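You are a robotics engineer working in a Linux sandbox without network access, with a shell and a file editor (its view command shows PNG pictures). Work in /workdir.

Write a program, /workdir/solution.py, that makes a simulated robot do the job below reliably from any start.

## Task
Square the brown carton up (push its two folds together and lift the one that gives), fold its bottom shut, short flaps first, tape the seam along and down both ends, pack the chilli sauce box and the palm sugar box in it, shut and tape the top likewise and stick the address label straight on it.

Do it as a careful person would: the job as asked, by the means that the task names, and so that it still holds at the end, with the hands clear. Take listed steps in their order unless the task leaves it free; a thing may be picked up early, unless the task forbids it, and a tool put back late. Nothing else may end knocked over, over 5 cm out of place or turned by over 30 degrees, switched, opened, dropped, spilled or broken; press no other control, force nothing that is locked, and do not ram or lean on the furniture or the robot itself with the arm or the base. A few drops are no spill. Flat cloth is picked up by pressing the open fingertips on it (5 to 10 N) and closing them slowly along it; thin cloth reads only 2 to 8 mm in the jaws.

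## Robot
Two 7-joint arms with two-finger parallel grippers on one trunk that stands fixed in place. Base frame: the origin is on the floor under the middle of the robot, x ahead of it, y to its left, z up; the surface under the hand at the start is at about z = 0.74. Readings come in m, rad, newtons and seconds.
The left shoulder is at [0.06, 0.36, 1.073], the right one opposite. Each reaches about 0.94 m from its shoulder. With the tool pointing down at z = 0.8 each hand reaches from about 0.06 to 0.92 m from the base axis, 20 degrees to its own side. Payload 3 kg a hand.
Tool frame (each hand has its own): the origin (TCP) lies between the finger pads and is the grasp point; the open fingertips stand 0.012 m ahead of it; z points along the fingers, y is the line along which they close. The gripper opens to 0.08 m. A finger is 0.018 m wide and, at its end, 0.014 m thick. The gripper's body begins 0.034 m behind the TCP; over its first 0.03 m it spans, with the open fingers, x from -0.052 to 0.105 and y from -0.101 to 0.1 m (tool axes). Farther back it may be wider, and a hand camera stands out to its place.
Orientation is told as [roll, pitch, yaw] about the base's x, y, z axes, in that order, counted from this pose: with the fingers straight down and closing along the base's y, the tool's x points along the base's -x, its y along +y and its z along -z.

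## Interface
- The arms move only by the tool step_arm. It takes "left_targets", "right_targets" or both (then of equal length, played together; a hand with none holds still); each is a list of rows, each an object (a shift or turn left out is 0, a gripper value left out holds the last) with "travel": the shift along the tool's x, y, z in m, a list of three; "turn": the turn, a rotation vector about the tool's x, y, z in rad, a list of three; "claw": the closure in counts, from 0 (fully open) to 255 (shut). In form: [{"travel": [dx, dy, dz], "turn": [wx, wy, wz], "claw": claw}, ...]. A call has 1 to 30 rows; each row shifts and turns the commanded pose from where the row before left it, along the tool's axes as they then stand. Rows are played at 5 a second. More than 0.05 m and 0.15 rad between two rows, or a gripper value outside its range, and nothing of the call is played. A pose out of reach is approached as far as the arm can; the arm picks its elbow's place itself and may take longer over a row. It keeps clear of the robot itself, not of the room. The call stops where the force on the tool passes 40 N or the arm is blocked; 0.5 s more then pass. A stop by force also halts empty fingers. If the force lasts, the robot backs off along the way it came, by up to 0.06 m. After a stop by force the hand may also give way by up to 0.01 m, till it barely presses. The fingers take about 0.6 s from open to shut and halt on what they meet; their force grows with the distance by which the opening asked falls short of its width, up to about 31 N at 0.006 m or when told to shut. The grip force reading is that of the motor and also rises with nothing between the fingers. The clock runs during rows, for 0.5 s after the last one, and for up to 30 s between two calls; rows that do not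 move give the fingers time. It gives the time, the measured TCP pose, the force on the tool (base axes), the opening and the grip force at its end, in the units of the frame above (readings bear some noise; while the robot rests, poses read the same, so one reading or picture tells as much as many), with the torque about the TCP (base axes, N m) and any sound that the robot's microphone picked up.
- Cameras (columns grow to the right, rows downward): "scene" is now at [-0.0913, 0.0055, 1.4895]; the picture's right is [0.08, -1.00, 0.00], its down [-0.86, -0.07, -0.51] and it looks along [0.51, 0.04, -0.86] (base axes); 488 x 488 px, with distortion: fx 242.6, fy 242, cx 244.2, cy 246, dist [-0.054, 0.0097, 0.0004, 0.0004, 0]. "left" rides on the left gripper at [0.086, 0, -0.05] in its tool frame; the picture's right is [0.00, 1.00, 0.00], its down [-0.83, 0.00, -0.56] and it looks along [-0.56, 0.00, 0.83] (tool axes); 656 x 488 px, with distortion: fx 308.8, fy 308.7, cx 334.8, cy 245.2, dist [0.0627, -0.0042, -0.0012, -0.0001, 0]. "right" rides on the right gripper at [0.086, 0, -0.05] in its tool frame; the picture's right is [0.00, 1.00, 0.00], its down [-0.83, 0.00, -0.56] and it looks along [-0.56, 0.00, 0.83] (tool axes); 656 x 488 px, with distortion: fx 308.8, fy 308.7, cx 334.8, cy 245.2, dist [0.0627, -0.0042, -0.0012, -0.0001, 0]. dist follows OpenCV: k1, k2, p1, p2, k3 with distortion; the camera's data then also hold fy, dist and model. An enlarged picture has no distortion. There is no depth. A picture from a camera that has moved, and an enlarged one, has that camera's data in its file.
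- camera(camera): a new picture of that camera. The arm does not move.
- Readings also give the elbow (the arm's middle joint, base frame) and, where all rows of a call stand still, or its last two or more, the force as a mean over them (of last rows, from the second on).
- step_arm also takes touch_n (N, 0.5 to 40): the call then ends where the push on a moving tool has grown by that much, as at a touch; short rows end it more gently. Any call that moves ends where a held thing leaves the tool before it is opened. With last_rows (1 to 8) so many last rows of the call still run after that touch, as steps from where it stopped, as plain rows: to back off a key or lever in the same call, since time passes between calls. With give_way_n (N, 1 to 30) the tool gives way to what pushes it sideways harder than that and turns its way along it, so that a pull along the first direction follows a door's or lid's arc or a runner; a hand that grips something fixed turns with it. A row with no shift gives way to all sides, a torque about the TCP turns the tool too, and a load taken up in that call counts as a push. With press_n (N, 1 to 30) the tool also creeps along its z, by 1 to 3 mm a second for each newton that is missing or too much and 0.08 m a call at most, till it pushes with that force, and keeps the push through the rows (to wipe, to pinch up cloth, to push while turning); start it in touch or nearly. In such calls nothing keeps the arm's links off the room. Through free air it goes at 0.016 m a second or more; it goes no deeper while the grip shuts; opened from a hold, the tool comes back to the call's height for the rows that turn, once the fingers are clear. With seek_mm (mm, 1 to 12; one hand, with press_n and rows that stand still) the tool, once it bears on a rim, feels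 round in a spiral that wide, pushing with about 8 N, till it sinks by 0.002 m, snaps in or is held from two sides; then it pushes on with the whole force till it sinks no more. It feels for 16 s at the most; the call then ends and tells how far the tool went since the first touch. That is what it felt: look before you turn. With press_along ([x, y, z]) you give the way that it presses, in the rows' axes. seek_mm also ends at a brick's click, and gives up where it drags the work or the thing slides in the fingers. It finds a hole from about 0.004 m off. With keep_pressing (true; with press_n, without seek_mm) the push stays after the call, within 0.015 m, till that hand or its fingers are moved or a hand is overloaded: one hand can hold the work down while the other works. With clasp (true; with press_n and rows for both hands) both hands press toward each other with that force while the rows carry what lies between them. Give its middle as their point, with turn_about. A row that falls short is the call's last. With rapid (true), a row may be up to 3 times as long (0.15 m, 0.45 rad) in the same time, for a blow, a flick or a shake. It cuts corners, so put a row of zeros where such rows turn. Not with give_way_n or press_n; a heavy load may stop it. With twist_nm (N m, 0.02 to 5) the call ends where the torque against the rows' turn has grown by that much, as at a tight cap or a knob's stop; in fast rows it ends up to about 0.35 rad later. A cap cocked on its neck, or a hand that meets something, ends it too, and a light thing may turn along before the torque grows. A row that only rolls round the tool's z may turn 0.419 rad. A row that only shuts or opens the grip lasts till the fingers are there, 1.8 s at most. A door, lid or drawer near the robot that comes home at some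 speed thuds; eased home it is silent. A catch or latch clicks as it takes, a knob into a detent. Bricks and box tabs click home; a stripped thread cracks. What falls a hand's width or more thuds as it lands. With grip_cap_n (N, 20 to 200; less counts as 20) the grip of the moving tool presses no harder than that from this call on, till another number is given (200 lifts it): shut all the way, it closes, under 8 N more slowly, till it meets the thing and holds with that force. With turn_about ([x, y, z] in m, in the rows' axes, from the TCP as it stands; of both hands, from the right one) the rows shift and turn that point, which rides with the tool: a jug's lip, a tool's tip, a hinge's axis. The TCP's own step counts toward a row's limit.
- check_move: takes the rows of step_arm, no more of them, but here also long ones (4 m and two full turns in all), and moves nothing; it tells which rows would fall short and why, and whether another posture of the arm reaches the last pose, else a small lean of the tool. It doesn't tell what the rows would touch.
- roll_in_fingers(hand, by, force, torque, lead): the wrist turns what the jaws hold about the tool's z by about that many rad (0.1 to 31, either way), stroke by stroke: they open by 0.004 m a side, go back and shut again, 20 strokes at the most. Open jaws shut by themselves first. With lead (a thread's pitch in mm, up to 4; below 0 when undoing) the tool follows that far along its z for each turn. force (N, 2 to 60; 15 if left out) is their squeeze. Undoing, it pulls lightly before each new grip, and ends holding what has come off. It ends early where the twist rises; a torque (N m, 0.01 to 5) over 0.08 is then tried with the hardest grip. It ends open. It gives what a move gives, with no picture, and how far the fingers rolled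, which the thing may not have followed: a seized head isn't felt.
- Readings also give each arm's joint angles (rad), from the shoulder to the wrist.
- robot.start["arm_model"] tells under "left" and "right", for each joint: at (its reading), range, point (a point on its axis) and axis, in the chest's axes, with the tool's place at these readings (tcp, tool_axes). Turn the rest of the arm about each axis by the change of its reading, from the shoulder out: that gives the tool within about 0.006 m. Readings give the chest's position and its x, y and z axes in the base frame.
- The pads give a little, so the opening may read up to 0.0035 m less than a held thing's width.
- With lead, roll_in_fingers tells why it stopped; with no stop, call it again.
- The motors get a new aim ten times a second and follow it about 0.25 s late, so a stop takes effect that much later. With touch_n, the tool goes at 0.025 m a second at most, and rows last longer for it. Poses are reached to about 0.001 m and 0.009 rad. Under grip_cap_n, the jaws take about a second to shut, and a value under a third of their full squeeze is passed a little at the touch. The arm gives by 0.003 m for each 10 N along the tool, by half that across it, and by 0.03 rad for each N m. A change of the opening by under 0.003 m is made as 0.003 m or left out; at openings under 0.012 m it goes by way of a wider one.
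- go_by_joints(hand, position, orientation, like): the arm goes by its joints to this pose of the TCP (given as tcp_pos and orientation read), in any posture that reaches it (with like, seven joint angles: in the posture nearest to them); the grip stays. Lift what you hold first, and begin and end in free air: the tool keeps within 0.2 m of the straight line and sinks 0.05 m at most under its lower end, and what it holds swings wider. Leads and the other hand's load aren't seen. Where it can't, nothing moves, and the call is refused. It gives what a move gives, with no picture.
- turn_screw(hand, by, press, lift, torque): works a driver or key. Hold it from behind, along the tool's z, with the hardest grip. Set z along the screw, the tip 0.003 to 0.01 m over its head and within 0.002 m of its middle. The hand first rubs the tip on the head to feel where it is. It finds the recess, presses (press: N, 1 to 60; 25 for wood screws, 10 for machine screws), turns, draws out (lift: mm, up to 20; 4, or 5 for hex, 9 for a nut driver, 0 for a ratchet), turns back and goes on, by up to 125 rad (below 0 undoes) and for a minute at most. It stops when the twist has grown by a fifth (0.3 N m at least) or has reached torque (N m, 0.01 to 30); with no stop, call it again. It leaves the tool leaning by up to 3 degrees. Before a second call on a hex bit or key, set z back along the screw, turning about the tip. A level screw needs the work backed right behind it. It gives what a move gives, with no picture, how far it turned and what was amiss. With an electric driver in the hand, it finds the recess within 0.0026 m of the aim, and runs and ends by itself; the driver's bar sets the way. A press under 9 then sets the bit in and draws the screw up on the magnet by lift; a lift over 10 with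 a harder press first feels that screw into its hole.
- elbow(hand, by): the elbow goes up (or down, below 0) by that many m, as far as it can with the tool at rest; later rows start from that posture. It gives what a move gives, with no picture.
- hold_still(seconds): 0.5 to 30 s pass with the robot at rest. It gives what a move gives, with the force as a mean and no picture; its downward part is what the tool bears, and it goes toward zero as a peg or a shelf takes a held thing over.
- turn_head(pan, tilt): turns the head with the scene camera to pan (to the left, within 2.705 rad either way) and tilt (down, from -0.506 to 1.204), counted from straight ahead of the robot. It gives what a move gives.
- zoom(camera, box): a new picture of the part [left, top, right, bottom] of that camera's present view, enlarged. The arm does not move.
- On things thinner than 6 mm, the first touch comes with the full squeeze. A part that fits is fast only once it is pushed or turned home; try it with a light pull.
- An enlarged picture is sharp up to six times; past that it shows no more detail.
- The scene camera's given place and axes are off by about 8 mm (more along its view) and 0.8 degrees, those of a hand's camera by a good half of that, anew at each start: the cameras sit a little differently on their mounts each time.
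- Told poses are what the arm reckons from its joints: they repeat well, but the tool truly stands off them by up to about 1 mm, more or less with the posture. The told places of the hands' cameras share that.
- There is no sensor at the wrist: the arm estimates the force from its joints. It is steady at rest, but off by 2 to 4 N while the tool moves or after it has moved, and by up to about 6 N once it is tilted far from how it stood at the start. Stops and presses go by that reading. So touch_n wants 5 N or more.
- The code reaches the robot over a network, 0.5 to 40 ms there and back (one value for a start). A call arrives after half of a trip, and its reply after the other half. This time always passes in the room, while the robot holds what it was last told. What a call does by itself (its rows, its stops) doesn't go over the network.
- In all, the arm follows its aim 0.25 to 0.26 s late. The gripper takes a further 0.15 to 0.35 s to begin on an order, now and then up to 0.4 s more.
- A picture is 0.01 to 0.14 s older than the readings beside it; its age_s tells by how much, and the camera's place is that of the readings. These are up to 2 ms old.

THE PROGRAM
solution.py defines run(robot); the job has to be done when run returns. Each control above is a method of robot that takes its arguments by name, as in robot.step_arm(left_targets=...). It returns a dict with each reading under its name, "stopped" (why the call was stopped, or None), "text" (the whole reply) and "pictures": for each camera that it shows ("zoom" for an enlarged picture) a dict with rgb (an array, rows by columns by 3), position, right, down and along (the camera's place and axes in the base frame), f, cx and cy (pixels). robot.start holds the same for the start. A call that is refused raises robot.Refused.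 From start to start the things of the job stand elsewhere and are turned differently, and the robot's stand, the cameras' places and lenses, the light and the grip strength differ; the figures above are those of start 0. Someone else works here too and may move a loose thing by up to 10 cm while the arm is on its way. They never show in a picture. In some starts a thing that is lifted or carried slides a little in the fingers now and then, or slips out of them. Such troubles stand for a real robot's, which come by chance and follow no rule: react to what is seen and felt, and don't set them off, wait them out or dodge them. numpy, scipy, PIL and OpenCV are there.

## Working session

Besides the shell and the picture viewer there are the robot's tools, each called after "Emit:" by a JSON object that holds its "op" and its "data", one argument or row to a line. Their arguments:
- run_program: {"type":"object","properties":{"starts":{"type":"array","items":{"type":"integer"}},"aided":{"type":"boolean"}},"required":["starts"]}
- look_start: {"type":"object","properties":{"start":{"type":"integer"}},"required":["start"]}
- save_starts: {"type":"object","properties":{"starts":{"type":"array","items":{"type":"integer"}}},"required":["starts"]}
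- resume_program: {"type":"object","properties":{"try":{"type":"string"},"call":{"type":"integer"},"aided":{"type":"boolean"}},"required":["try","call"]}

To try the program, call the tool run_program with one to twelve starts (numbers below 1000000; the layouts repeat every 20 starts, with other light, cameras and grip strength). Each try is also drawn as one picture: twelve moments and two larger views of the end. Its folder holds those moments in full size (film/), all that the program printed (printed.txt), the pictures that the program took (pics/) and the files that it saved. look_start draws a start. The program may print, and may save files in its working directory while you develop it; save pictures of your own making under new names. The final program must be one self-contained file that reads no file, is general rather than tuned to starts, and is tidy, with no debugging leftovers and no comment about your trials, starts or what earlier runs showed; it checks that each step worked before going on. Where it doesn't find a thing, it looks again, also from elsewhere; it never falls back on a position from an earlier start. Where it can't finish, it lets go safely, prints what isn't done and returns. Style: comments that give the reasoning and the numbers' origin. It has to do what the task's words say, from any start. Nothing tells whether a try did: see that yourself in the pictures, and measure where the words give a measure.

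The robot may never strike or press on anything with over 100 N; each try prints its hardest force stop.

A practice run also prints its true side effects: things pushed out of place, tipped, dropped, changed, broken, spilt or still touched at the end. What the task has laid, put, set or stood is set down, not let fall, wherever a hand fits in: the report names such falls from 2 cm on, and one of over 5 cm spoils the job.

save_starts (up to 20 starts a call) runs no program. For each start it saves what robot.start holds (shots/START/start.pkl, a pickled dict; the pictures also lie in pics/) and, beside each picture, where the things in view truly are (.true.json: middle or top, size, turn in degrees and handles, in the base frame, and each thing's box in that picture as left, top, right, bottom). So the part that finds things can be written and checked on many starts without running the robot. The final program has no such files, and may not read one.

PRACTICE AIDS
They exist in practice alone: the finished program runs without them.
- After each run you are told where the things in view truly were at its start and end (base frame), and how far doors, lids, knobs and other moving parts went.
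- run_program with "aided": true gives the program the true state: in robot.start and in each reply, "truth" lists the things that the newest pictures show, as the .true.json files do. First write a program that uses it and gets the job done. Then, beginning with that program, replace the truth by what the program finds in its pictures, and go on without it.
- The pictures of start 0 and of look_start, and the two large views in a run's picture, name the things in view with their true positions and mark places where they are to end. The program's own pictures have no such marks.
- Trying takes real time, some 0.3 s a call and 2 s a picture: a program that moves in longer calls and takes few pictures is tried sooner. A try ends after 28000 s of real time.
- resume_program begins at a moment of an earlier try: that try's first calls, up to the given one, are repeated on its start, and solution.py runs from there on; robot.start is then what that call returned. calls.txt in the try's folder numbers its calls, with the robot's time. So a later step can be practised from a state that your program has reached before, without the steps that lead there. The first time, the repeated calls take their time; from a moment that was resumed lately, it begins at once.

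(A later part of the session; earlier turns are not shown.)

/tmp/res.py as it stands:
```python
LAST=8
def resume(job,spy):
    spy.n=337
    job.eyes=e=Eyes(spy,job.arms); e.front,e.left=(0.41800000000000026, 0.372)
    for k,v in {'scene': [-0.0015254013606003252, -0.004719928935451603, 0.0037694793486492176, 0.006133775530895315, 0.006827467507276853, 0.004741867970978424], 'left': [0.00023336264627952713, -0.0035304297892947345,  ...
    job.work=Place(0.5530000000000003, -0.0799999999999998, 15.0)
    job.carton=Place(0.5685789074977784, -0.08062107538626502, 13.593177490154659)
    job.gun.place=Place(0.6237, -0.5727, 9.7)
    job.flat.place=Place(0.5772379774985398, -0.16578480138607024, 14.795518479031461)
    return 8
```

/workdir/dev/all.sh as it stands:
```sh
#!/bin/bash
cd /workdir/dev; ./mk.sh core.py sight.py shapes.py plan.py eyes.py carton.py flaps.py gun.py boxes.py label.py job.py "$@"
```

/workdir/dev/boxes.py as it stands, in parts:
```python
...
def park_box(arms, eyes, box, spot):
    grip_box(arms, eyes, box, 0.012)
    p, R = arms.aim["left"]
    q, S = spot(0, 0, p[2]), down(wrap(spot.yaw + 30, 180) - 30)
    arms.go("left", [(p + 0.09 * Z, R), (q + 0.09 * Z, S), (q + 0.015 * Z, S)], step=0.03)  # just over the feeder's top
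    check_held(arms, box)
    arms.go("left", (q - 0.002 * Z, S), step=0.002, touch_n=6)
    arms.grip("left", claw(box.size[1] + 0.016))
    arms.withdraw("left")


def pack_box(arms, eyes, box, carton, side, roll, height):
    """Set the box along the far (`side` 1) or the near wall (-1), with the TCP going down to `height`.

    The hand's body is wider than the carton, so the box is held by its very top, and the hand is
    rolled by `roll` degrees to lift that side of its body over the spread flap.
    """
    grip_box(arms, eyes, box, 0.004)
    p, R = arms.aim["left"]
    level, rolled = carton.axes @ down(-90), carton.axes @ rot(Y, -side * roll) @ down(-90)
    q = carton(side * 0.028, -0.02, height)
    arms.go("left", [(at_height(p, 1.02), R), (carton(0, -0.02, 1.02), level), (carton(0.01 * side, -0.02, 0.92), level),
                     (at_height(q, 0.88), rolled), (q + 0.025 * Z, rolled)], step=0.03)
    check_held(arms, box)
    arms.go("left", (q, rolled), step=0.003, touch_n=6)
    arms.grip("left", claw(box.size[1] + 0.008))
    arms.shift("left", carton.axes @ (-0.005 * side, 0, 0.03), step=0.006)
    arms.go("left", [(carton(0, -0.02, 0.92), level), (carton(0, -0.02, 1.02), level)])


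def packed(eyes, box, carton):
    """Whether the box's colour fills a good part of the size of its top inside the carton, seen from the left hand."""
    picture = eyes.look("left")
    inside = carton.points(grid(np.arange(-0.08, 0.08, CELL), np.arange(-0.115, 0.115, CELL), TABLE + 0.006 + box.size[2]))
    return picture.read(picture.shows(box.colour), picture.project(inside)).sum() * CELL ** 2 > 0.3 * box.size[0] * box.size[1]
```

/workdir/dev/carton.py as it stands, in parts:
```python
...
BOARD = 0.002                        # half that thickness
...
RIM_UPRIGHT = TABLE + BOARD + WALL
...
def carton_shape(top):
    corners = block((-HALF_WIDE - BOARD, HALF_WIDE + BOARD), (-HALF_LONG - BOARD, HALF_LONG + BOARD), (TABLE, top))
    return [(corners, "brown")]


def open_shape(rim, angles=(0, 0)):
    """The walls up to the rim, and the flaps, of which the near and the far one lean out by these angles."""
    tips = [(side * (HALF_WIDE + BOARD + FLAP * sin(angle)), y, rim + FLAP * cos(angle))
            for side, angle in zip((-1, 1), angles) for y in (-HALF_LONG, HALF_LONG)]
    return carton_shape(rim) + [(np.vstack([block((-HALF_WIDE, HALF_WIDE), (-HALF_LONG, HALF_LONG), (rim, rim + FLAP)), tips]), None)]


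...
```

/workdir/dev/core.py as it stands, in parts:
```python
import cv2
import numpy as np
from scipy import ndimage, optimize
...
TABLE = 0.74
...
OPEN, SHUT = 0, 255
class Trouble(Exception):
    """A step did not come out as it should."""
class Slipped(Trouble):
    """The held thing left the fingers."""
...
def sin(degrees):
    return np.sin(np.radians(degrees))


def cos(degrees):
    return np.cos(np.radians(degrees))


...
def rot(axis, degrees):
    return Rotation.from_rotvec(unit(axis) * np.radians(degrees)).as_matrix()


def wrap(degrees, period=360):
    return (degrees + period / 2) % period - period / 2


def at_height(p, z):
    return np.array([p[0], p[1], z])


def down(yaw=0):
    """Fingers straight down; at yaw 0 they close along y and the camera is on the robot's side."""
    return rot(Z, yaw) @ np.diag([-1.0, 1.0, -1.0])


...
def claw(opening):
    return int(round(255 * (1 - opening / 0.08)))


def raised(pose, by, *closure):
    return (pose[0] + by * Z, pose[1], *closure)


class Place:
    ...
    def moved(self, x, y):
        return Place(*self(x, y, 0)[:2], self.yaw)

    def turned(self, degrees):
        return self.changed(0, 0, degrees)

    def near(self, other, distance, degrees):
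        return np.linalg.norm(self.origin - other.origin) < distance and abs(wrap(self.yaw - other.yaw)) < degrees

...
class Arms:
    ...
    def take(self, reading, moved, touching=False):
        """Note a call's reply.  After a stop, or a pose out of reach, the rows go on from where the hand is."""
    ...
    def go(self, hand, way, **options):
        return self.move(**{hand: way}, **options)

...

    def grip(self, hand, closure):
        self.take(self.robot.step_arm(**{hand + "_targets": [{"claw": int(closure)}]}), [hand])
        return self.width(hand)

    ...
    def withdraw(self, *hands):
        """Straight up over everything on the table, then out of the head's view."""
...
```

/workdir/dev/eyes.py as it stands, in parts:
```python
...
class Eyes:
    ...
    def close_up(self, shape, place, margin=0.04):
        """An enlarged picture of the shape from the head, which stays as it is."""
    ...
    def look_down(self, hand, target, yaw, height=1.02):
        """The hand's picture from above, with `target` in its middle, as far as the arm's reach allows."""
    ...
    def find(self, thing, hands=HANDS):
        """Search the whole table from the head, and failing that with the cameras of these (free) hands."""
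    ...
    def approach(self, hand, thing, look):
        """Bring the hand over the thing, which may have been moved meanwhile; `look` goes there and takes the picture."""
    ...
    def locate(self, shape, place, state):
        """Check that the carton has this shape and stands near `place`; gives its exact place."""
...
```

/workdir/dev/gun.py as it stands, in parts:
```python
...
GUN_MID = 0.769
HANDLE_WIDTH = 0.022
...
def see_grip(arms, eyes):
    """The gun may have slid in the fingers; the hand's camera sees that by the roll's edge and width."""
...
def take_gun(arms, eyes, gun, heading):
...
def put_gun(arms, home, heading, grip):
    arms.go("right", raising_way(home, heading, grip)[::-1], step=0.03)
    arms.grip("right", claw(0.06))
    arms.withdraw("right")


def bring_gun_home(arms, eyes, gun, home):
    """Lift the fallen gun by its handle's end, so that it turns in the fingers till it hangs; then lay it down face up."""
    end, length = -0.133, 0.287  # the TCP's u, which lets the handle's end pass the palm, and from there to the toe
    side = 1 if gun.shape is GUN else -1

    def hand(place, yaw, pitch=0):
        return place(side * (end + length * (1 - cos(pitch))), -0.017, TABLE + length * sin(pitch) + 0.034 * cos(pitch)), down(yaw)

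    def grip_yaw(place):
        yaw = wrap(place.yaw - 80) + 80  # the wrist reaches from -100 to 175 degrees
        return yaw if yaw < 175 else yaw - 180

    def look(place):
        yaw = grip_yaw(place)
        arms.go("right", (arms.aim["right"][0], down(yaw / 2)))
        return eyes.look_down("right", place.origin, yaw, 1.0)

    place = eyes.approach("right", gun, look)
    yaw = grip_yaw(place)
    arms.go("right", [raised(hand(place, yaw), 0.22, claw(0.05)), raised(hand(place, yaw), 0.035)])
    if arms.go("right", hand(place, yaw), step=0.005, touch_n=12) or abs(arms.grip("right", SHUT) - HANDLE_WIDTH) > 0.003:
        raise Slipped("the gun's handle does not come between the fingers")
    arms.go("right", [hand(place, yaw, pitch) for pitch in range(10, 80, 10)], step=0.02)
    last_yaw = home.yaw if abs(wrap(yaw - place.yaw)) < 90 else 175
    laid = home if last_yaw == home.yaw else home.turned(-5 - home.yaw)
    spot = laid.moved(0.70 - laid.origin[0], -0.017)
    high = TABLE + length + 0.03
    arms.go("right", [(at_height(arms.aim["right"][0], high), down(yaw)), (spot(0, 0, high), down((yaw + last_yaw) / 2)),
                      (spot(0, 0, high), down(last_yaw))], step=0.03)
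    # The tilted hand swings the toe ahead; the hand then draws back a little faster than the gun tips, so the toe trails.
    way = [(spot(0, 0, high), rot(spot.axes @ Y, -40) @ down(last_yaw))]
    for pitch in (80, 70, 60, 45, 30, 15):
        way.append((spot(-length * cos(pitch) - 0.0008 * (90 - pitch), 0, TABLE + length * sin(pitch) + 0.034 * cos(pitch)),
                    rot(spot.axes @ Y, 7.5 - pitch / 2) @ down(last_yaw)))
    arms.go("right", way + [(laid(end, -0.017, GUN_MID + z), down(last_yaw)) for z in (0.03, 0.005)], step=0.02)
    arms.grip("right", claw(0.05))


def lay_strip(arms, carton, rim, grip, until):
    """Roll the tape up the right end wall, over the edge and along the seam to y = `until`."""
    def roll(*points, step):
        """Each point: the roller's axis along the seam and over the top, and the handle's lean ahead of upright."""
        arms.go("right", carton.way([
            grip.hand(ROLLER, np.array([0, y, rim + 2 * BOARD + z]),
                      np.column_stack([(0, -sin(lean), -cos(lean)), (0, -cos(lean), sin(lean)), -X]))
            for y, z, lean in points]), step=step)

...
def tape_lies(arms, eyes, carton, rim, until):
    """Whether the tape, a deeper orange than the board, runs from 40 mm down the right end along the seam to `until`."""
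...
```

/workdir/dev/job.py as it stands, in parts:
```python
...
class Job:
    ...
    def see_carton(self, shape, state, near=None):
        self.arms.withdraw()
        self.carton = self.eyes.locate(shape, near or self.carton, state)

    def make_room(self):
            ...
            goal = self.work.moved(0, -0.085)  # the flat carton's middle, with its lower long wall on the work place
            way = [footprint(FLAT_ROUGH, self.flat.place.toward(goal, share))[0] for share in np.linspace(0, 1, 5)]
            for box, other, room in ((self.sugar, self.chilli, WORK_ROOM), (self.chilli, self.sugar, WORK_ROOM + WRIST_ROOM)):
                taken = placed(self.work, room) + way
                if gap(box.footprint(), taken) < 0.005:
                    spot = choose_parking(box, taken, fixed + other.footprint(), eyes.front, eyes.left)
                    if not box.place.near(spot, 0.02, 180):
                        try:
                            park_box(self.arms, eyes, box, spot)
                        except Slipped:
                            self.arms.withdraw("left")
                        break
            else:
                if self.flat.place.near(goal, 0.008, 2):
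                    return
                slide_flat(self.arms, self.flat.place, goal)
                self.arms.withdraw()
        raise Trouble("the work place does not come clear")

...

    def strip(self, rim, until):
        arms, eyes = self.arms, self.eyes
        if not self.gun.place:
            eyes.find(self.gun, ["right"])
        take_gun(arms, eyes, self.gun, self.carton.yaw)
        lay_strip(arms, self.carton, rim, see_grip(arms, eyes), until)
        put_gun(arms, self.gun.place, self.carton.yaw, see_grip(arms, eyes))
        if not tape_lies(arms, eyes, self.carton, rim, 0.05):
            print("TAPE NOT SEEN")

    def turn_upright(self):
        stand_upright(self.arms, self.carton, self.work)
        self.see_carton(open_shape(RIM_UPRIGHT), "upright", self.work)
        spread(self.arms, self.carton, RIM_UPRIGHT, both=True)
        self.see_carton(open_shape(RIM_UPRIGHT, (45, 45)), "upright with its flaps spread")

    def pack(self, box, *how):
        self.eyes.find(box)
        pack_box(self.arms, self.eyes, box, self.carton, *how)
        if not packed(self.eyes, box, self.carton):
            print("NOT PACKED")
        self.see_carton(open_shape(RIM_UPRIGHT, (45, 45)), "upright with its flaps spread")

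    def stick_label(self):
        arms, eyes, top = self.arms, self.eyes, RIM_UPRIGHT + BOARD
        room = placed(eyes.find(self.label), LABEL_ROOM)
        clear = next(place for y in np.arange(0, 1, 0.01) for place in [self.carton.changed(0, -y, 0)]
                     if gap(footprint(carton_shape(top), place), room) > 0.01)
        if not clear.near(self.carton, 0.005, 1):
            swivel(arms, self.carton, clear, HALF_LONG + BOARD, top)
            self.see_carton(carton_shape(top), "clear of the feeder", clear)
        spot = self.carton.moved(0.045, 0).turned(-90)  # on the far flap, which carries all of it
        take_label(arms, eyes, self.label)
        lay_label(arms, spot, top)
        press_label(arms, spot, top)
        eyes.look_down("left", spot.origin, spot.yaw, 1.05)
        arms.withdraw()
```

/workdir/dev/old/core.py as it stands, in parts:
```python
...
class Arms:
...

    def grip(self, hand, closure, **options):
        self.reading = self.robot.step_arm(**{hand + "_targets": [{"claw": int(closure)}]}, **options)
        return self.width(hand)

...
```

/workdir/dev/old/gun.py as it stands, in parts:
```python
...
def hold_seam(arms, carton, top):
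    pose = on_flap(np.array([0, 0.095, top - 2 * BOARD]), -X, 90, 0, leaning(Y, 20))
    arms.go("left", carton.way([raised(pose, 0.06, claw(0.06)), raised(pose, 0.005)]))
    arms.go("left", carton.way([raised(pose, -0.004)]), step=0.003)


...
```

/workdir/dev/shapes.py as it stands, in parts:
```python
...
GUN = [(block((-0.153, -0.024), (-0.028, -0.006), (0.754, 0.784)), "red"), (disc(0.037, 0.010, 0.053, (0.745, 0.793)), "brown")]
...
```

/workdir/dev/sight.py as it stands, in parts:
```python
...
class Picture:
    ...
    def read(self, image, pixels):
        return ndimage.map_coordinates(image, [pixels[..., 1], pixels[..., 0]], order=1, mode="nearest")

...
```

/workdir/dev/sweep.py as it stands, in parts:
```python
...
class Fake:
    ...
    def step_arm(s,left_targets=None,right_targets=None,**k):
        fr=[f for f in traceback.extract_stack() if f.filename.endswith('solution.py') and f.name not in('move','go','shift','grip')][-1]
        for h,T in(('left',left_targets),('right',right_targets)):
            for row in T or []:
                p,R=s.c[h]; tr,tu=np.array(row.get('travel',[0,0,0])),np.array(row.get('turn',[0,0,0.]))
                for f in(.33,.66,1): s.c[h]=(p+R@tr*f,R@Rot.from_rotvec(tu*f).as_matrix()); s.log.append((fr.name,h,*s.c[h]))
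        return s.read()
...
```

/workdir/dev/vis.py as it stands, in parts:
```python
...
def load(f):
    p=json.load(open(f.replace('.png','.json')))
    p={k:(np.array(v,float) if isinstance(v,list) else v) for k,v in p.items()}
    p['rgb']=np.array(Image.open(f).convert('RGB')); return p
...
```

```bash
cd /workdir/dev; cat wrap.py res.py tr.sh mont.py; cat /tmp/x.py; ls /workdir/runs | tail -12; ls /workdir/runs/085_start24 /workdir/runs/085_start24/pics | head -50
```

```text
# ---- development wrapper
import sys, pickle, time, traceback
LOG=open('trace.txt','w'); TRUTH={}; SNAP=set()
def where():
    return [(f.name,f.lineno) for f in traceback.extract_stack() if f.name not in ('g','where','move','go','shift','grip','rest','swing','take','<lambda>','look','close_up','w') and f.filename==where.__code__.co_filename][2:]
class Spy:
    def __init__(s,r): s.r=r; s.start=r.start; s.Refused=r.Refused; s.n=0; s.last=''; s.T={}; s.t=0
    def __getattr__(s,k):
        f=getattr(s.r,k)
        def g(**kw):
            o=f(**kw); s.n+=1; W=where(); tag='/'.join(w[0] for w in W[-2:-1])+' %s:%d'%(W[-1] if W else ('',0)); s.t=o.get('t',s.t)
            if o.get('pictures') and o.get('truth'): s.T={t['name']:t for t in o['truth']}; TRUTH[s.n]=(tag,s.T)
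            l=[x for x in o.get('text','').splitlines() if 'stops so far' in x]; h=[x for x in o.get('text','').splitlines() if x.startswith('heard')]
            if 'left_tcp_pos' in o and not o.get('pictures'):
                print(s.n,'%.0f'%s.t,k[:4],tag,*['%s%s F%s w%.4f q%s'%(c[0],np.round(o[c+'_tcp_pos'],3),np.round(o[c+'_contact_force']),o[c+'_width'],np.round(o[c+'_joint angles'],1)) for c in HANDS if c+'_targets' in kw or kw.get('hand')==c],o.get('stopped') or '',*h,file=LOG,flush=True)
            else: print(s.n,k,tag,kw.get('camera'),file=LOG,flush=True)
            if (o.get('stopped') and not ('touch_n' in kw and 'as much as was asked' in o['stopped'])) or (l and l[0]!=s.last and ': 0' not in l[0]): print('SPY',s.n,tag,o.get('stopped'),l)
            if any('thud' in x for x in h): print('SPY',s.n,tag,h)
            if l: s.last=l[0]
            if W and W[-1][0] in SNAP and k=='step_arm': s.n+=1; s.r.zoom(camera='scene',box=[130,130,330,330])
            return o
        return g
def true_place(T,name):
    if name=='carton':
        t=T.get('brown carton'); P=lambda n:T.get('brown carton %s wall'%n,{}).get('centre')
        if not t: return
        yaw=wrap(t['yaw']+90-15,180)+15
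        if t['centre'][2]<0.75: c=t['centre']
        elif P('back'): c=(np.array(P('back'))+t['centre'])/2
        elif P('left') and P('right'): c=(np.array(P('left'))+P('right'))/2
        else: return
        return Place(*c[:2],yaw)
    t=T.get({'flat carton':'brown carton','tape gun':'red tape gun'}.get(name,name))
    if t:
        P=Place(*t['centre'][:2],t['yaw']+(90 if name in('flat carton','address label') else 0))
        return P.moved(0,-0.085) if name=='flat carton' else P
def err(spy,name,P):
    Q=true_place(spy.T,name)
    return '%s %s'%(name.split()[-1 if 'box' not in name else 0],P)+(' err %.1f %.1f %.1f'%(*Q.local(P.origin)[:2]*1000,wrap(P.yaw-Q.yaw,180)) if Q else '')
_fit=fit; SH=[0]
def fit(*a,**k):
    r=_fit(*a,**k); SH[0]=r[1]; return r
def hook(cls,name,say):
    f=getattr(cls,name) if cls else globals()[name]
    def w(*a,**k):
        r=f(*a,**k); say(r,*a,**k); return r
    setattr(cls,name,w) if cls else globals().__setitem__(name,w)
def run(robot):
    np.set_printoptions(suppress=True,linewidth=250); spy=Spy(robot); t0=time.time()
    def note(*a): print('#',*a,file=LOG,flush=True)
    hook(Eyes,'find',lambda r,e,t,*a:note('find',err(spy,t.name,r),'%.2f'%SH[0]))
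    hook(Eyes,'approach',lambda r,e,h,t,l:note('approach',err(spy,t.name,r),'%.2f'%SH[0]))
    _loc=Eyes.locate
    def loc(e,s,p,st):
        try: return _loc(e,s,p,st)
        except Trouble:
            Q=true_place(spy.T,'carton'); print('LOCATE FAILED',spy.n,st,'%.2f'%SH[0],Q)
            if not Q: raise
            return Q
    Eyes.locate=loc
    hook(Eyes,'locate',lambda r,e,s,p,st:note('locate',st,err(spy,'carton',r),'%.2f'%SH[0]))
    hook(Eyes,'calibrate',lambda r,e,t:note('calibrate',err(spy,t.name,t.place),'edges %.3f %.3f'%(e.front,e.left)))
    hook(None,'see_grip',lambda r,*a:note('grip %.4f %.1f'%(r.along,r.slant)))
    hook(None,'choose_work_place',lambda r,*a:note('work',r))
    job=Job(spy); steps=job.steps()
    try:
        first=resume(job,spy) if 'resume' in globals() else 0
        if 'extra' in globals(): extra(job,spy)
        for i,(name,step) in list(enumerate(steps+[('end',None)]))[first:]:
            pickle.dump(dict(mounts=job.eyes and job.eyes.mounts,edges=job.eyes and (job.eyes.front,job.eyes.left),**{k:p and (*p.origin[:2],p.yaw) for k,p in dict(work=job.work,carton=job.carton,gun=job.gun.place,flat=job.flat.place).items()}),open('state%d.pkl'%i,'wb'))
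            note('STEP',i,name,'call',spy.n)
            if i>=min(LAST,len(steps)): break
            step()
        print('done t=%.0f calls %d real %.0f'%(spy.t,spy.n,time.time()-t0))
    except Trouble as e:
        print('TROUBLE call',spy.n,e,[(f.name,f.lineno) for f in traceback.extract_tb(e.__traceback__)][1:])
    finally: pickle.dump(TRUTH,open('truth.pkl','wb'))
LAST=99
"""res.py RUN STEP [LAST] [extra.py] -> builds solution.py for resuming; prints the call"""
import sys,pickle,glob,re,subprocess,numpy as np
run=glob.glob('/workdir/runs/%03d_start%s'%(int(sys.argv[1].split(':')[0]),(sys.argv[1].split(':')+['*'])[1]))[0]; i=int(sys.argv[2]); last=int(sys.argv[3]) if len(sys.argv)>3 else 99
S=pickle.load(open(run+'/state%d.pkl'%i,'rb')); tr=open(run+'/trace.txt').read()
call=int(re.search(r'# STEP %d .* call (\d+)'%i,tr).group(1))
src='''LAST=%d
def resume(job,spy):
    spy.n=%d
    job.eyes=e=Eyes(spy,job.arms); e.front,e.left=%r
    for k,v in %r.items(): e.mounts[k][:]=v
'''%(last,call,tuple(map(float,S['edges'])),{k:v.tolist() for k,v in S['mounts'].items()})
for k,t in(('work','job.work'),('carton','job.carton'),('gun','job.gun.place'),('flat','job.flat.place')):
    if S[k]: src+='    %s=Place%r\n'%(t,tuple(map(float,S[k])))
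src+='    return %d\n'%i
open('/tmp/res.py','w').write(src); subprocess.run(['/workdir/dev/all.sh','wrap.py','/tmp/res.py']+sys.argv[4:]); print(run.split('/')[-1],call)
#!/bin/bash
# tr.sh RUN [grep pattern]: compact trace
cat /workdir/runs/$1*/trace.txt | sed -E 's/\[ +/[/g; s/ +/ /g; s/ \]/]/g; s/\. / /g; s/\.\]/]/g' | grep -E "${2:-.}" | cut -c1-${3:-200}
import sys
from PIL import Image, ImageDraw
def mont(files,out='/tmp/m.png',cols=3,w=520):
    ims=[Image.open(f).convert('RGB') for f in files]
    ims=[i.resize((w,int(i.height*w/i.width)),Image.LANCZOS) for i in ims]
    h=max(i.height for i in ims); rows=(len(ims)+cols-1)//cols
    W=Image.new('RGB',(w*min(cols,len(ims)),h*rows))
    for k,i in enumerate(ims):
        ImageDraw.Draw(i).text((3,3),files[k].split('/')[-1],fill=(255,0,255))
        W.paste(i,((k%cols)*w,(k//cols)*h))
    W.save(out)
if __name__=='__main__':
    mont(sys.argv[3:],cols=int(sys.argv[1]),w=int(sys.argv[2]))
def extra(job,spy):
    arms,eyes,gun=job.arms,job.eyes,job.gun; home=Place(0.624,-0.571,10); L=0.287
    def hand(p): return P(-0.133+L*(1-cos(p)),-0.017,TABLE+L*sin(p)+0.034*cos(p)),down(P.yaw)
    for _ in range(3):
      try:
        eyes.find(gun,['right']); P=gun.place
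        arms.go('right',[raised(hand(0),.2,claw(.05)),raised(hand(0),.03)]); arms.go('right',hand(0),step=.005); arms.grip('right',SHUT)
        arms.go('right',[hand(p) for p in range(10,80,10)],step=.02)
        S=Place(0.45,-0.5,10); high=TABLE+L+.03
        arms.go('right',[(S(0,0,high),down(10)),(S(0,0,high),rot(S.axes@Y,40)@down(10))],step=.03); eyes.close_up(GUN,S,0.25)
        arms.go('right',[(S(L*cos(p)+0.0004*(90-p),0,TABLE+L*sin(p)+.034*cos(p)),rot(S.axes@Y,p/2)@down(10)) for p in(80,70,60,45,30,15,0)],step=.02)
        break
      except Slipped: arms.withdraw('right')
    arms.grip('right',claw(.05)); arms.withdraw('right')
    eyes.close_up(GUN,S.moved(.15,0),0.1); eyes.look_down('right',S(.15,0,0),10,1.0)
    arms.go('right',(S(.17,0,0.95),rot(S.axes@Y,34)@down(10))); eyes.look('right')
    arms.withdraw('right')
    eyes.find(gun,['right']); print('over?',gun.place,gun.shape is GUN)
    bring_gun_home(arms,eyes,gun,home); arms.withdraw('right'); eyes.find(gun,['right']); print('home?',gun.place,gun.shape is GUN)
076_start110
076_start117
076_start119
077_start24
078_start24
079_start24
080_start24
081_start24
082_start24
083_start24
084_start24
085_start24
/workdir/runs/085_start24:
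calls.txt
film
film.png
pics
printed.txt
solution.py
trace.txt
truth.pkl

/workdir/runs/085_start24/pics:
412_zoom.json
412_zoom.png
414_scene.json
414_scene.png
415_scene.json
415_scene.png
416_zoom.json
416_zoom.png
422_zoom.json
422_zoom.png
```

```bash
cd /workdir/runs/085_start24; cat printed.txt | cut -c1-400; cat trace.txt | cut -c1-220; ls film; rm -f /tmp/m.png; python3 /workdir/dev/mont.py 3 500 pics/416_zoom.png pics/422_zoom.png $(ls film/* | tail -4)
```

```text
SPY 367  :0 stopped in row 22 (right hand): the force on the tool passed its limit at 45 N (the readings are from after the stop); the commanded pose is now the measured one ['stops so far: 1, the hardest at 45 N']
TROUBLE call 367 stopped in row 22 (right hand): the force on the tool passed its limit at 45 N (the readings are from after the stop); the commanded pose is now the measured one [('extra', 1402), ('go', 195), ('move', 162), ('take', 177)]
357 585 turn  __init__:538 
358 camera  __init__:539 scene
359 camera find pictures:566 scene
360 zoom  find:578 scene
# find gun (0.6280, -0.5726, 8.9 deg) err 2.7 -2.1 -1.1 0.91
361 587 step  :0 r[ 0.5   -0.611  0.805] F[-2. -1. -1.] w0.0499 q[-0.3  0.4 -0.2  2.4  0.2  0.4 -0.8] 
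362 589 step  :0 r[ 0.5   -0.611  0.775] F[ 0. -0.  0.] w0.0499 q[-0.3  0.5 -0.2  2.3  0.3  0.3 -0.9] 
363 591 step  :0 r[ 0.5   -0.611  0.774] F[-1.  2.  0.] w0.0220 q[-0.3  0.5 -0.2  2.3  0.2  0.3 -0.9] 
364 595 step  :0 r[ 0.686 -0.582  1.021] F[-2. -1. -4.] w0.0220 q[-0.2  0.4 -0.2  1.7  0.1  1.1 -0.6] 
365 599 step  :0 r[ 0.45  -0.501  1.058] F[-2. -2. -5.] w0.0220 q[-0.1  0.  -0.1  2.1 -0.2  1.7 -0.3] 
366 zoom  :0 scene
367 604 step  :0 r[ 0.733 -0.454  0.875] F[-8. -2.  4.] w0.0220 q[-0.1  0.7 -0.   1.5 -0.1  1.1 -0.3] stopped in row 22 (right hand): the force on the tool passed its limit at 45 N (the readings are from after the stop);
00_554s.png
01_554s.png
02_584s.png
03_584s.png
04_584s.png
05_585s.png
06_585s.png
07_585s.png
08_585s.png
09_585s.png
10_604s.png
11_604s.png
```

View /tmp/m.png

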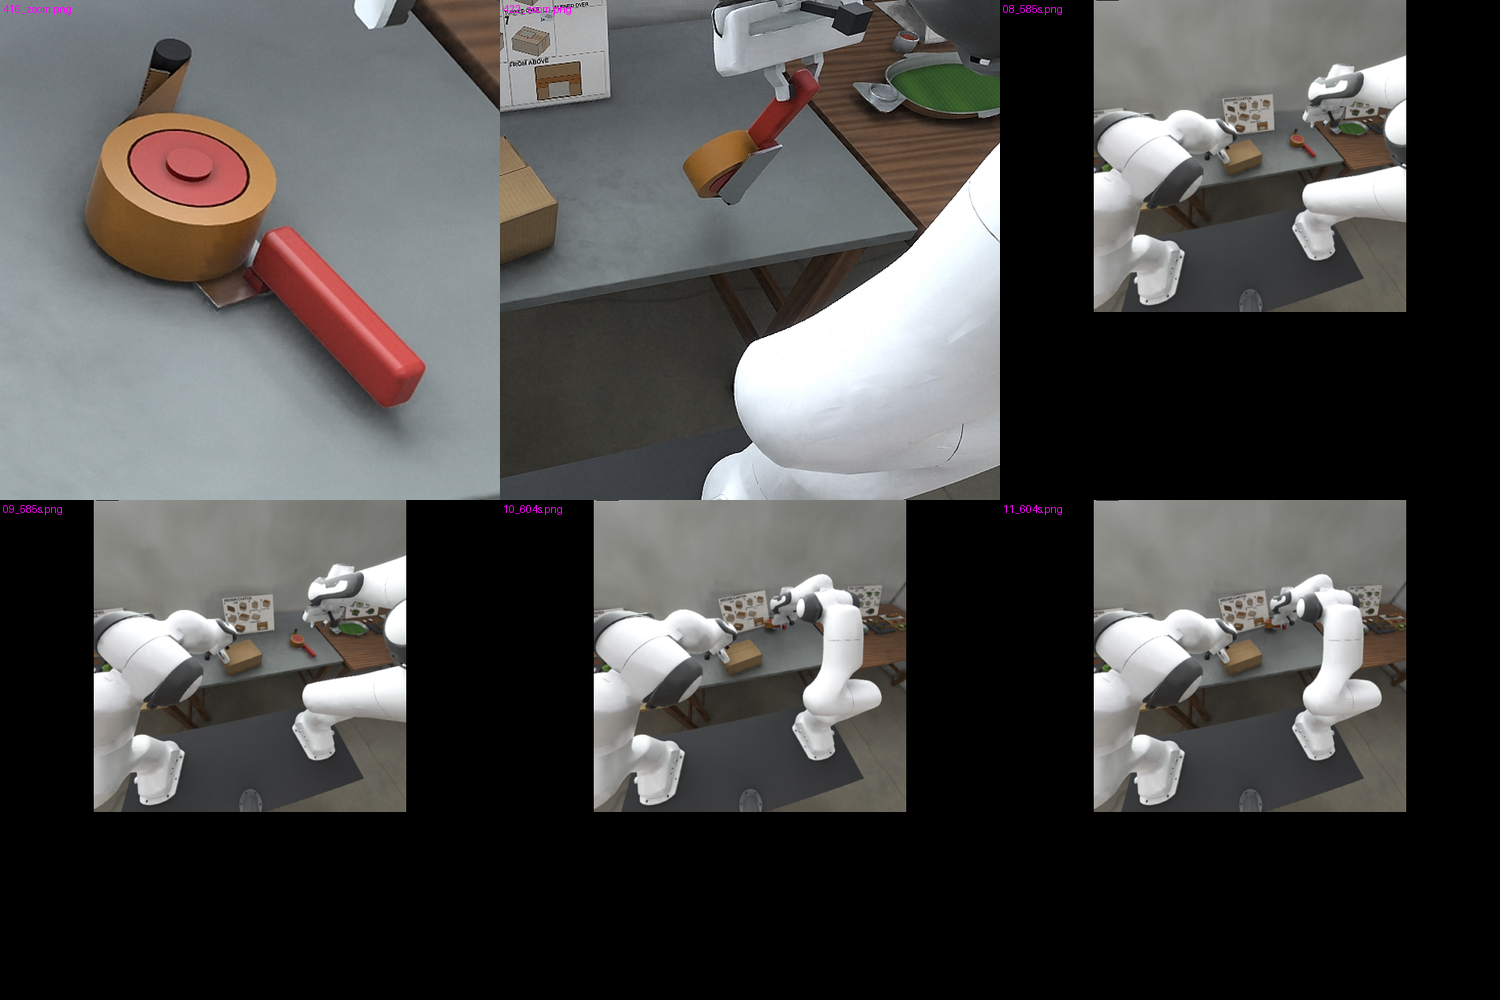

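```bash
cd /workdir/runs/085_start24; python3 -c "
import pickle
T=pickle.load(open('truth.pkl','rb'))
for k,(tag,t) in T.items():
    print(k,tag,{a:b for a,b in t.get('red tape gun',{}).items() if a!='box'})
"; grep -n 'gun\|hand' ../084_start24/trace.txt | cut -c1-200 | head -40
```

```text
358  __init__:539 {'name': 'red tape gun', 'centre': [0.625, -0.571, 0.769], 'size': [0.307, 0.125, 0.058], 'yaw': 10.0, 'tilt': 0, 'foot_top_z': [0.74, 0.798], 'handles': [[0.536, -0.604, 0.769]]}
359 find pictures:566 {'name': 'red tape gun', 'centre': [0.625, -0.571, 0.769], 'size': [0.307, 0.125, 0.058], 'yaw': 10.0, 'tilt': 0, 'foot_top_z': [0.74, 0.798], 'handles': [[0.536, -0.604, 0.769]]}
360  find:578 {'name': 'red tape gun', 'centre': [0.625, -0.571, 0.769], 'size': [0.307, 0.125, 0.058], 'yaw': 10.0, 'tilt': 0, 'foot_top_z': [0.74, 0.798], 'handles': [[0.536, -0.604, 0.769]]}
366  :0 {'name': 'red tape gun', 'centre': [0.478, -0.479, 0.93], 'size': [0.307, 0.125, 0.058], 'yaw': 9.0, 'tilt': 74, 'foot_top_z': [0.775, 1.086], 'handles': [[0.455, -0.5, 1.02]]}
5:# find gun (0.5629, -0.5901, -47.1 deg) 0.76
6:342 556 step bring_gun_home approach:614 r[ 0.45 -0.5   1.08] F[-2.  0. -0.] w0.0601 q[-0.3 -0.4 -0.1  2.5 -0.   1.1  0.1] 
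9:# approach gun (0.5632, -0.5906, -47.1 deg) err 2.7 0.5 0.9 0.74
10:345 559 step  bring_gun_home:1004 r[ 0.461 -0.504  0.81 ] F[ 1. -0.  1.] w0.0499 q[-0.3  0.2 -0.   2.6  0.   0.3  0.4] 
11:346 561 step  bring_gun_home:1005 r[ 0.461 -0.505  0.774] F[0. 1. 1.] w0.0499 q[-0.3  0.3 -0.   2.6  0.1  0.2  0.4] 
12:347 563 step  bring_gun_home:1005 r[ 0.461 -0.505  0.774] F[ 0. -1. -0.] w0.0220 q[-0.3  0.3 -0.   2.6  0.1  0.2  0.4] 
13:348 567 step  bring_gun_home:1007 r[ 0.588 -0.644  1.021] F[ 0.  1. -4.] w0.0220 q[-0.4  0.2 -0.1  1.9  0.   1.   0.3] 
14:349 570 step  bring_gun_home:1012 r[ 0.702 -0.576  1.057] F[ 0.  0. -4.] w0.0220 q[-0.3  0.4  0.   1.5 -0.   1.2 -0.5] 
15:350 577 step  bring_gun_home:1019 r[ 0.406 -0.627  0.834] F[-4. -1. -1.] w0.0220 q[-0.8  0.2  0.1  2.6 -0.   0.3 -0.8] 
16:351 579 step  bring_gun_home:1019 r[ 0.497 -0.611  0.775] F[-1. -0.  6.] w0.0220 q[-0.6  0.5  0.1  2.4 -0.1  0.3 -0.6] 
17:352 580 step  bring_gun_home:1020 r[ 0.497 -0.611  0.776] F[ 1. -1. -0.] w0.0499 q[-0.6  0.5  0.1  2.4 -0.1  0.3 -0.6] 
22:# find gun (0.6281, -0.5726, 8.9 deg) err 2.8 -2.1 -1.1 0.90
27:361 592 step  :0 r[ 0.495 -0.611  0.837] F[ 1. -1. -1.] w0.0000 q[-0.3  0.3 -0.2  2.4  0.2  0.5 -0.8] stopped in row 4 (right hand): the held thing left the tool; the commanded pose is now the meas
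```

```bash
cd /workdir/dev; cp gun.py job.py core.py old/ 2>/dev/null; python3 - <<'E'
import re
s=open('core.py').read()
s=s.replace('''    def grip(self, hand, closure):
        self.take(self.robot.step_arm(**{hand + "_targets": [{"claw": int(closure)}]}), [hand])
''','''    def grip(self, hand, closure, **options):
        self.take(self.robot.step_arm(**{hand + "_targets": [{"claw": int(closure)}]}, **options), [hand])
''')
open('core.py','w').write(s)

s=open('gun.py').read()
a=s.index('def bring_gun_home'); b=s.index('def lay_strip')
s=s[:a]+'''def bring_gun_home(arms, eyes, gun, home):
    """Lift the fallen gun by its handle's end, so that it turns in the fingers till it hangs; then lay it down face up."""
    end, length = -0.133, 0.287  # the TCP's u, which lets the handle's end pass the palm, and from there to the toe

    def hand(place, yaw, pitch=0):
        side = 1 if gun.shape is GUN else -1
        return place(side * (end + length * (1 - cos(pitch))), -0.017, TABLE + length * sin(pitch) + 0.034 * cos(pitch)), down(yaw)

    def grip_yaw(place):
        yaw = wrap(place.yaw - 80) + 80  # the wrist reaches from -100 to 175 degrees
        return yaw if yaw < 175 else yaw - 180

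    def look(place):
        yaw = grip_yaw(place)
        arms.go("right", (arms.aim["right"][0], down(yaw / 2)))
        return eyes.look_down("right", place.origin, yaw, 1.0)

    place = eyes.approach("right", gun, look)
    yaw = grip_yaw(place)
    arms.go("right", [raised(hand(place, yaw), 0.22, claw(0.05)), raised(hand(place, yaw), 0.035)])
    if arms.go("right", hand(place, yaw), step=0.005, touch_n=12) or abs(arms.grip("right", SHUT, grip_cap_n=20) - HANDLE_WIDTH) > 0.003:
        raise Slipped("the gun's handle does not come between the fingers")
    arms.go("right", [hand(place, yaw, pitch) for pitch in range(10, 70, 10)], step=0.02)
    last_yaw = home.yaw if abs(wrap(yaw - place.yaw)) < 90 else 175
    laid = home if last_yaw == home.yaw else home.turned(-5 - home.yaw)
    spot, high = laid.moved(-0.03, -0.017), TABLE + length + 0.03
    arms.go("right", [(at_height(arms.aim["right"][0], high), down(yaw)), (spot(0, 0, high), down((yaw + last_yaw) / 2)),
                      (spot(0, 0, high), down(last_yaw))], step=0.03)
    # At the lightest grip, friction holds the gun up to 35 degrees off plumb, so rocking the hand leaves the toe ahead.
    # The hand then draws back as the gun tips, so that the toe trails.
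    way = [(spot(0, 0, high), rot(spot.axes @ Y, tilt) @ down(last_yaw)) for tilt in (35, -35)]
    for pitch in (65, 55, 45, 30, 15):
        way.append((spot(0.11 - length * cos(pitch), 0, TABLE + length * sin(pitch) + 0.034 * cos(pitch)),
                    rot(spot.axes @ Y, 7.5 - pitch / 2) @ down(last_yaw)))
    arms.go("right", way + [(laid(end, -0.017, GUN_MID + z), down(last_yaw)) for z in (0.03, 0.005)], step=0.02)


'''+s[b:]
open('gun.py','w').write(s)

s=open('job.py').read()
a=s.index('    def strip('); b=s.index('    def turn_upright')
s=s[:a]+'''    def strip(self, rim, until):
        """Lay a strip while the left hand holds the flaps; where it fails, another goes over it."""
        arms, eyes, gun, home = self.arms, self.eyes, self.gun, None
        for _ in range(4):
            try:
                take_gun(arms, eyes, gun, self.carton.yaw)
                lay_strip(arms, self.carton, rim, see_grip(arms, eyes), until)
                put_gun(arms, home or gun.place, self.carton.yaw, see_grip(arms, eyes))
            except Slipped:
                arms.withdraw("right")
            home = home or gun.place
            self.tidy_gun(home)
            self.carton = eyes.locate(carton_shape(rim + BOARD), self.carton, "shut")
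            if tape_lies(arms, eyes, self.carton, rim, 0.05):
                return
            hold_seam(arms, self.carton, rim, 0.003)
        raise Trouble("the tape does not lie along the seam")

    def tidy_gun(self, home):
        for _ in range(5):
            if self.eyes.find(self.gun, ["right"]).near(home, 0.035, 20) and self.gun.shape is GUN:
                return
            with suppress(Slipped):
                bring_gun_home(self.arms, self.eyes, self.gun, home)
            self.arms.grip("right", claw(0.05), grip_cap_n=200)
            self.arms.withdraw("right")
        raise Trouble("the gun does not come back to its place")

'''+s[b:]
a=s.index('    def pack('); b=s.index('    def stick_label')
s=s[:a]+'''    def pack(self, box, *how):
        for _ in range(4):
            self.eyes.find(box)
            with suppress(Slipped):
                pack_box(self.arms, self.eyes, box, self.carton, *how)
            done = packed(self.arms, self.eyes, box, self.carton)
            self.see_carton(open_shape(RIM_UPRIGHT, (45, 45)), "upright with its flaps spread")
            if done:
                return
        raise Trouble(f"the {box.name} is not in the carton")

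'''+s[b:]
s=s.replace('''                        try:
                            park_box(self.arms, eyes, box, spot)
                        except Slipped:
                            self.arms.withdraw("left")
                        break
''','''                        with suppress(Slipped):
                            park_box(self.arms, eyes, box, spot)
                        self.arms.withdraw("left")
                        break
''')
open('job.py','w').write(s)

s=open('boxes.py').read()
s=s.replace('''    arms.go("left", [(carton(0, -0.02, 0.92), level), (carton(0, -0.02, 1.02), level)])
''','''    arms.go("left", (carton(0, -0.02, 0.92), level))
''')
s=s.replace('''def packed(eyes, box, carton):''','''def packed(arms, eyes, box, carton):''')
s=s.replace('''    picture = eyes.look("left")
    inside =''','''    p, R = arms.aim["left"]
    arms.go("left", [(at_height(p, 1.02), R), (carton(0, -0.02, 1.02), carton.axes @ down(-90), OPEN)])
    picture = eyes.look("left")
    inside =''')
s=s.replace('''    arms.grip("left", claw(box.size[1] + 0.016))
    arms.withdraw("left")
''','''    arms.grip("left", claw(box.size[1] + 0.016))
''')
open('boxes.py','w').write(s)
s=open('core.py').read()
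s=s.replace('import cv2\n','from contextlib import suppress\n\nimport cv2\n',1)
open('core.py','w').write(s)
E
cat > /tmp/x.py <<'E'
LAST=0
def extra(job,spy):
    job.arms.withdraw(); job.eyes=Eyes(spy,job.arms)
    arms,eyes,gun=job.arms,job.eyes,job.gun; L=0.287
    eyes.find(gun,['right']); P=home=eyes.approach('right',gun,lambda p:eyes.look_down('right',p.origin,p.yaw,1.0))
    def hand(p): return P(-0.133+L*(1-cos(p)),-0.017,TABLE+L*sin(p)+0.034*cos(p)),down(P.yaw)
    arms.go('right',[raised(hand(0),.2,claw(.05)),raised(hand(0),.03)]); arms.go('right',hand(0),step=.005); arms.grip('right',SHUT,grip_cap_n=20)
    arms.go('right',[hand(p) for p in range(10,70,10)],step=.02)
    S=P.moved(-0.03,0); high=TABLE+L+.03
    for t in (0,-35,35):
        arms.go('right',[(S(0,0,high),rot(S.axes@Y,t)@down(P.yaw))],step=.03); eyes.look('scene'); print(t,spy.T.get('red tape gun'))
    arms.go('right',[(S(-0.11+L*cos(p),0,TABLE+L*sin(p)+.034*cos(p)),rot(S.axes@Y,p/2-7.5)@down(P.yaw)) for p in(65,55,45,30,15)]+[(S(.16,0,.774),down(P.yaw))],step=.02)
    arms.grip('right',claw(.05)); arms.withdraw('right')
    eyes.close_up(GUN,S,0.1); print(spy.T.get('red tape gun')); eyes.look_down('right',S(0,0,0),P.yaw,1.0)
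    arms.go('right',(S(.05,0,0.95),rot(S.axes@Y,34)@down(P.yaw))); eyes.look('right')
    arms.withdraw('right')
    job.tidy_gun(home)
E
./all.sh wrap.py /tmp/x.py
```

```text
1421 /workdir/solution.py
```

Emit:
{"op": "run_program", "data": {
  "starts": [4],
  "aided": true
}}

```text
start 4: the program ran to its end; ended at 63 s after 64 calls; force stops 0; side effects: none; picture: runs/086_start4/film.png
truly, at the start (base frame, m): brown carton middle [0.605, -0.145, 0.742], turned -90.0 degrees; chilli sauce box middle [0.504, 0.037, 0.775], turned -7.0 degrees; brown carton inside top [0.56, -0.145, 0.828], turned -90.0 degrees; palm sugar box middle [0.49, 0.192, 0.765], turned -154.0 degrees; address label middle [0.725, 0.105, 0.815], turned -90.0 degrees; brown carton back bottom flap middle [0.511, -0.315, 0.752], turned to 0.0 degrees (shut 90.0, open 0.0); brown carton back wall middle [0.605, -0.315, 0.752], turned to 178.0 degrees (shut 90.0, open 0.0); brown carton front bottom flap middle [0.511, -0.145, 0.742], turned to 0.0 degrees (shut 90.0, open 0.0); brown carton left bottom flap middle [0.515, -0.11, 0.749], turned to 0.0 degrees (shut 90.0, open 0.0); brown carton left wall middle [0.605, -0.11, 0.749], turned to 2.0 degrees (shut 90.0, open 0.0); brown carton back top flap middle [0.699, -0.315, 0.752], turned to 0.0 degrees (shut 90.0, open 0.0); brown carton front top flap middle [0.699, -0.145, 0.742], turned to 0.0 degrees (shut 90.0, open 0.0); brown carton left top flap middle [0.695, -0.11, 0.749], turned to 0.0 degrees (shut 90.0, open 0.0); label feeder middle [0.751, 0.105, 0.777], turned -90.0 degrees; red tape gun middle [0.624, -0.571, 0.769], turned 10.0 degrees
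truly, at the end (base frame, m): brown carton middle [0.605, -0.145, 0.742], turned -90.0 degrees; chilli sauce box middle [0.504, 0.037, 0.775], turned -7.0 degrees; brown carton inside top [0.56, -0.145, 0.828], turned -90.0 degrees; palm sugar box middle [0.49, 0.192, 0.765], turned -154.0 degrees; address label middle [0.725, 0.105, 0.815], turned -90.0 degrees; red tape gun middle [0.62, -0.555, 0.767], turned -170.0 degrees; brown carton right bottom flap middle [0.515, -0.35, 0.745], turned to -0.0 degrees (shut 90.0, open 0.0); brown carton back bottom flap middle [0.511, -0.315, 0.752], turned to 0.0 degrees (shut 90.0, open 0.0); brown carton right wall middle [0.605, -0.35, 0.745], turned to 2.0 degrees (shut 90.0, open 0.0); brown carton back wall middle [0.605, -0.315, 0.752], turned to 178.0 degrees (shut 90.0, open 0.0); brown carton right top flap middle [0.695, -0.35, 0.745], turned to -0.0 degrees (shut 90.0, open 0.0)
truly, parts that move: brown carton back bottom flap turns from 90 (shut) to 0 (open) degrees: 0 at the start, 0 to 0 on the way, 0 at the end; brown carton back wall turns from 90 (shut) to 0 (open) degrees: 178 at the start, 178 to 178 on the way, 178 at the end; brown carton front bottom flap turns from 90 (shut) to 0 (open) degrees: 0 at the start, 0 to 0 on the way, 0 at the end; brown carton left bottom flap turns from 90 (shut) to 0 (open) degrees: 0 at the start, 0 to 0 on the way, 0 at the end; brown carton left wall turns from 90 (shut) to 0 (open) degrees: 2 at the start, 2 to 2 on the way, 2 at the end; brown carton back top flap turns from 90 (shut) to 0 (open) degrees: 0 at the start, 0 to 0 on the way, 0 at the end; brown carton front top flap turns from 90 (shut) to 0 (open) degrees: 0 at the start, 0 to 0 on the way, 0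 at the end; brown carton left top flap turns from 90 (shut) to 0 (open) degrees: 0 at the start, 0 to 0 on the way, 0 at the end
0 {'name': 'red tape gun', 'centre': [0.642, -0.549, 0.935], 'size': [0.307, 0.125, 0.058], 'yaw': 11.0, 'tilt': 65, 'foot_top_z': [0.783, 1.086], 'handles': [[0.606, -0.574, 1.019]]}
-35 {'name': 'red tape gun', 'centre': [0.634, -0.551, 0.93], 'size': [0.307, 0.125, 0.058], 'yaw': 10.0, 'tilt': 68, 'foot_top_z': [0.777, 1.084], 'handles': [[0.603, -0.575, 1.017]]}
35 {'name': 'red tape gun', 'centre': [0.548, -0.566, 0.93], 'size': [0.307, 0.125, 0.058], 'yaw': -170.0, 'tilt': 107, 'foot_top_z': [0.774, 1.085], 'handles': [[0.578, -0.579, 1.019]]}
{'name': 'red tape gun', 'centre': [0.62, -0.555, 0.767], 'size': [0.307, 0.125, 0.058], 'yaw': -170.0, 'tilt': 176, 'foot_top_z': [0.727, 0.808], 'handles': [[0.715, -0.556, 0.761]]}
TROUBLE call 64 the tape gun is not where the head sees it [('extra', 1419), ('tidy_gun', 1285), ('bring_gun_home', 1004), ('w', 1368), ('approach', 622)]
```

```bash
cd /workdir/runs/086_start4; ../../dev/tr.sh 086 '.' 150 | sed -n 12,40p; ls pics/*.png | tr '\n' ' '
```

```text
10 11 step :0 r[0.499 -0.608 0.774] F[1 1 3] w0.0500 q[-0.3 0.5 -0.2 2.3 0.2 0.3 -0.9] 
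11 14 step :0 r[0.499 -0.609 0.774] F[1 1 1] w0.0221 q[-0.3 0.5 -0.2 2.3 0.2 0.3 -0.9] 
12 18 step :0 r[0.64 -0.584 1.004] F[1 -0 -5] w0.0220 q[-0.2 0.3 -0.2 1.9 0.1 1 -0.6] 
13 19 step :0 r[0.597 -0.575 1.056] F[2 -2 -5] w0.0220 q[-0.2 0.1 -0.2 2 0 1.1 -0.6] 
14 camera :0 scene
15 20 step :0 r[0.597 -0.576 1.057] F[1 -1 -5] w0.0218 q[-0.2 -0.1 -0.2 2.3 0.8 0.5 -1.2] 
16 camera :0 scene
17 23 step :0 r[0.598 -0.575 1.057] F[1 -2 -4] w0.0220 q[-0.1 0.5 -0.2 1.4 -0.2 1.8 -0.5] 
18 camera :0 scene
19 28 step :0 r[0.754 -0.546 0.773] F[1 -0 0] w0.0220 q[-0.2 0.9 -0.1 1.4 0.1 0.8 -0.5] 
20 29 step :0 r[0.754 -0.546 0.773] F[0 -1 -1] w0.0500 q[-0.2 0.9 -0.1 1.4 0.1 0.8 -0.5] 
21 31 step withdraw:219 r[0.755 -0.547 1.048] F[2 1 -1] w0.0500 q[-0.2 0.6 -0.1 1.3 0.1 1.3 -0.5] 
22 34 go_b withdraw:220 r[0.45 -0.5 1.08] F[3 -1 -0] w0.0500 q[-0.2 -0.4 -0.1 2.5 -0.1 1.1 -0.3] 
23 zoom :0 scene
24 35 step look_down:562 r[0.499 -0.593 1] F[-0 1 1] w0.0500 q[-0.2 -0.1 -0.3 2.3 -0 0.9 -0.6] 
25 camera look_down:563 right
26 37 step :0 r[0.646 -0.568 0.95] F[0 1 -1] w0.0500 q[-0.1 0.7 -0.2 1.3 -0.1 1.7 -0.4] 
27 camera :0 right
28 39 step withdraw:219 r[0.647 -0.568 1.049] F[-0 1 -1] w0.0500 q[-0.1 0.7 -0.2 1.2 -0.1 1.9 -0.5] 
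29 42 go_b withdraw:220 r[0.45 -0.5 1.08] F[3 -0 -0] w0.0500 q[-0.2 -0.4 -0.2 2.5 -0.1 1.1 -0.3] 
30 camera find pictures:568 scene
31 zoom tidy_gun find:580 scene
32 zoom tidy_gun find:580 scene
# find gun (0.6266, -0.5532, 12.7 deg) err -6.8 -0.6 2.7 0.57
33 44 step bring_gun_home approach:616 r[0.45 -0.5 1.08] F[2 0 1] w0.0500 q[-0.2 -0.4 -0.2 2.5 -0.1 1.1 -0.4] 
34 45 step approach look_down:562 r[0.528 -0.574 0.999] F[2 0 -0] w0.0500 q[-0.2 0 -0.3 2.3 0 0.9 -0.7] 
35 camera approach look_down:563 right
36 46 step approach withdraw:219 r[0.529 -0.575 1.049] F[0 -1 -2] w0.0500 q[-0.2 -0.1 -0.3 2.2 -0 1 -0.6] 
37 47 go_b approach withdraw:220 r[0.45 -0.5 1.08] F[2 -1 -1] w0.0500 q[-0.2 -0.4 -0.2 2.5 -0.1 1.1 -0.3] 
pics/000_left.png pics/000_right.png pics/000_scene.png pics/005_scene.png pics/006_scene.png pics/007_zoom.png pics/009_right.png pics/017_scene.png pics/019_scene.png pics/021_scene.png pics/027_zoom.png pics/030_right.png pics/032_right.png pics/036_scene.png pics/037_zoom.png pics/038_zoom.png pics/041_right.png pics/045_scene.png pics/046_zoom.png pics/047_zoom.png pics/050_right.png pics/054_scene.png pics/055_zoom.png pics/056_zoom.png pics/059_right.png pics/063_scene.png pics/064_zoom.png pics/065_zoom.png pics/068_right.png pics/072_scene.png pics/073_zoom.png pics/074_zoom.png 
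```

```bash
cd /workdir/runs/086_start4; rm -f /tmp/m.png; python3 /workdir/dev/mont.py 3 600 pics/037_zoom.png pics/030_right.png pics/032_right.png
```

```text
(no output)
```

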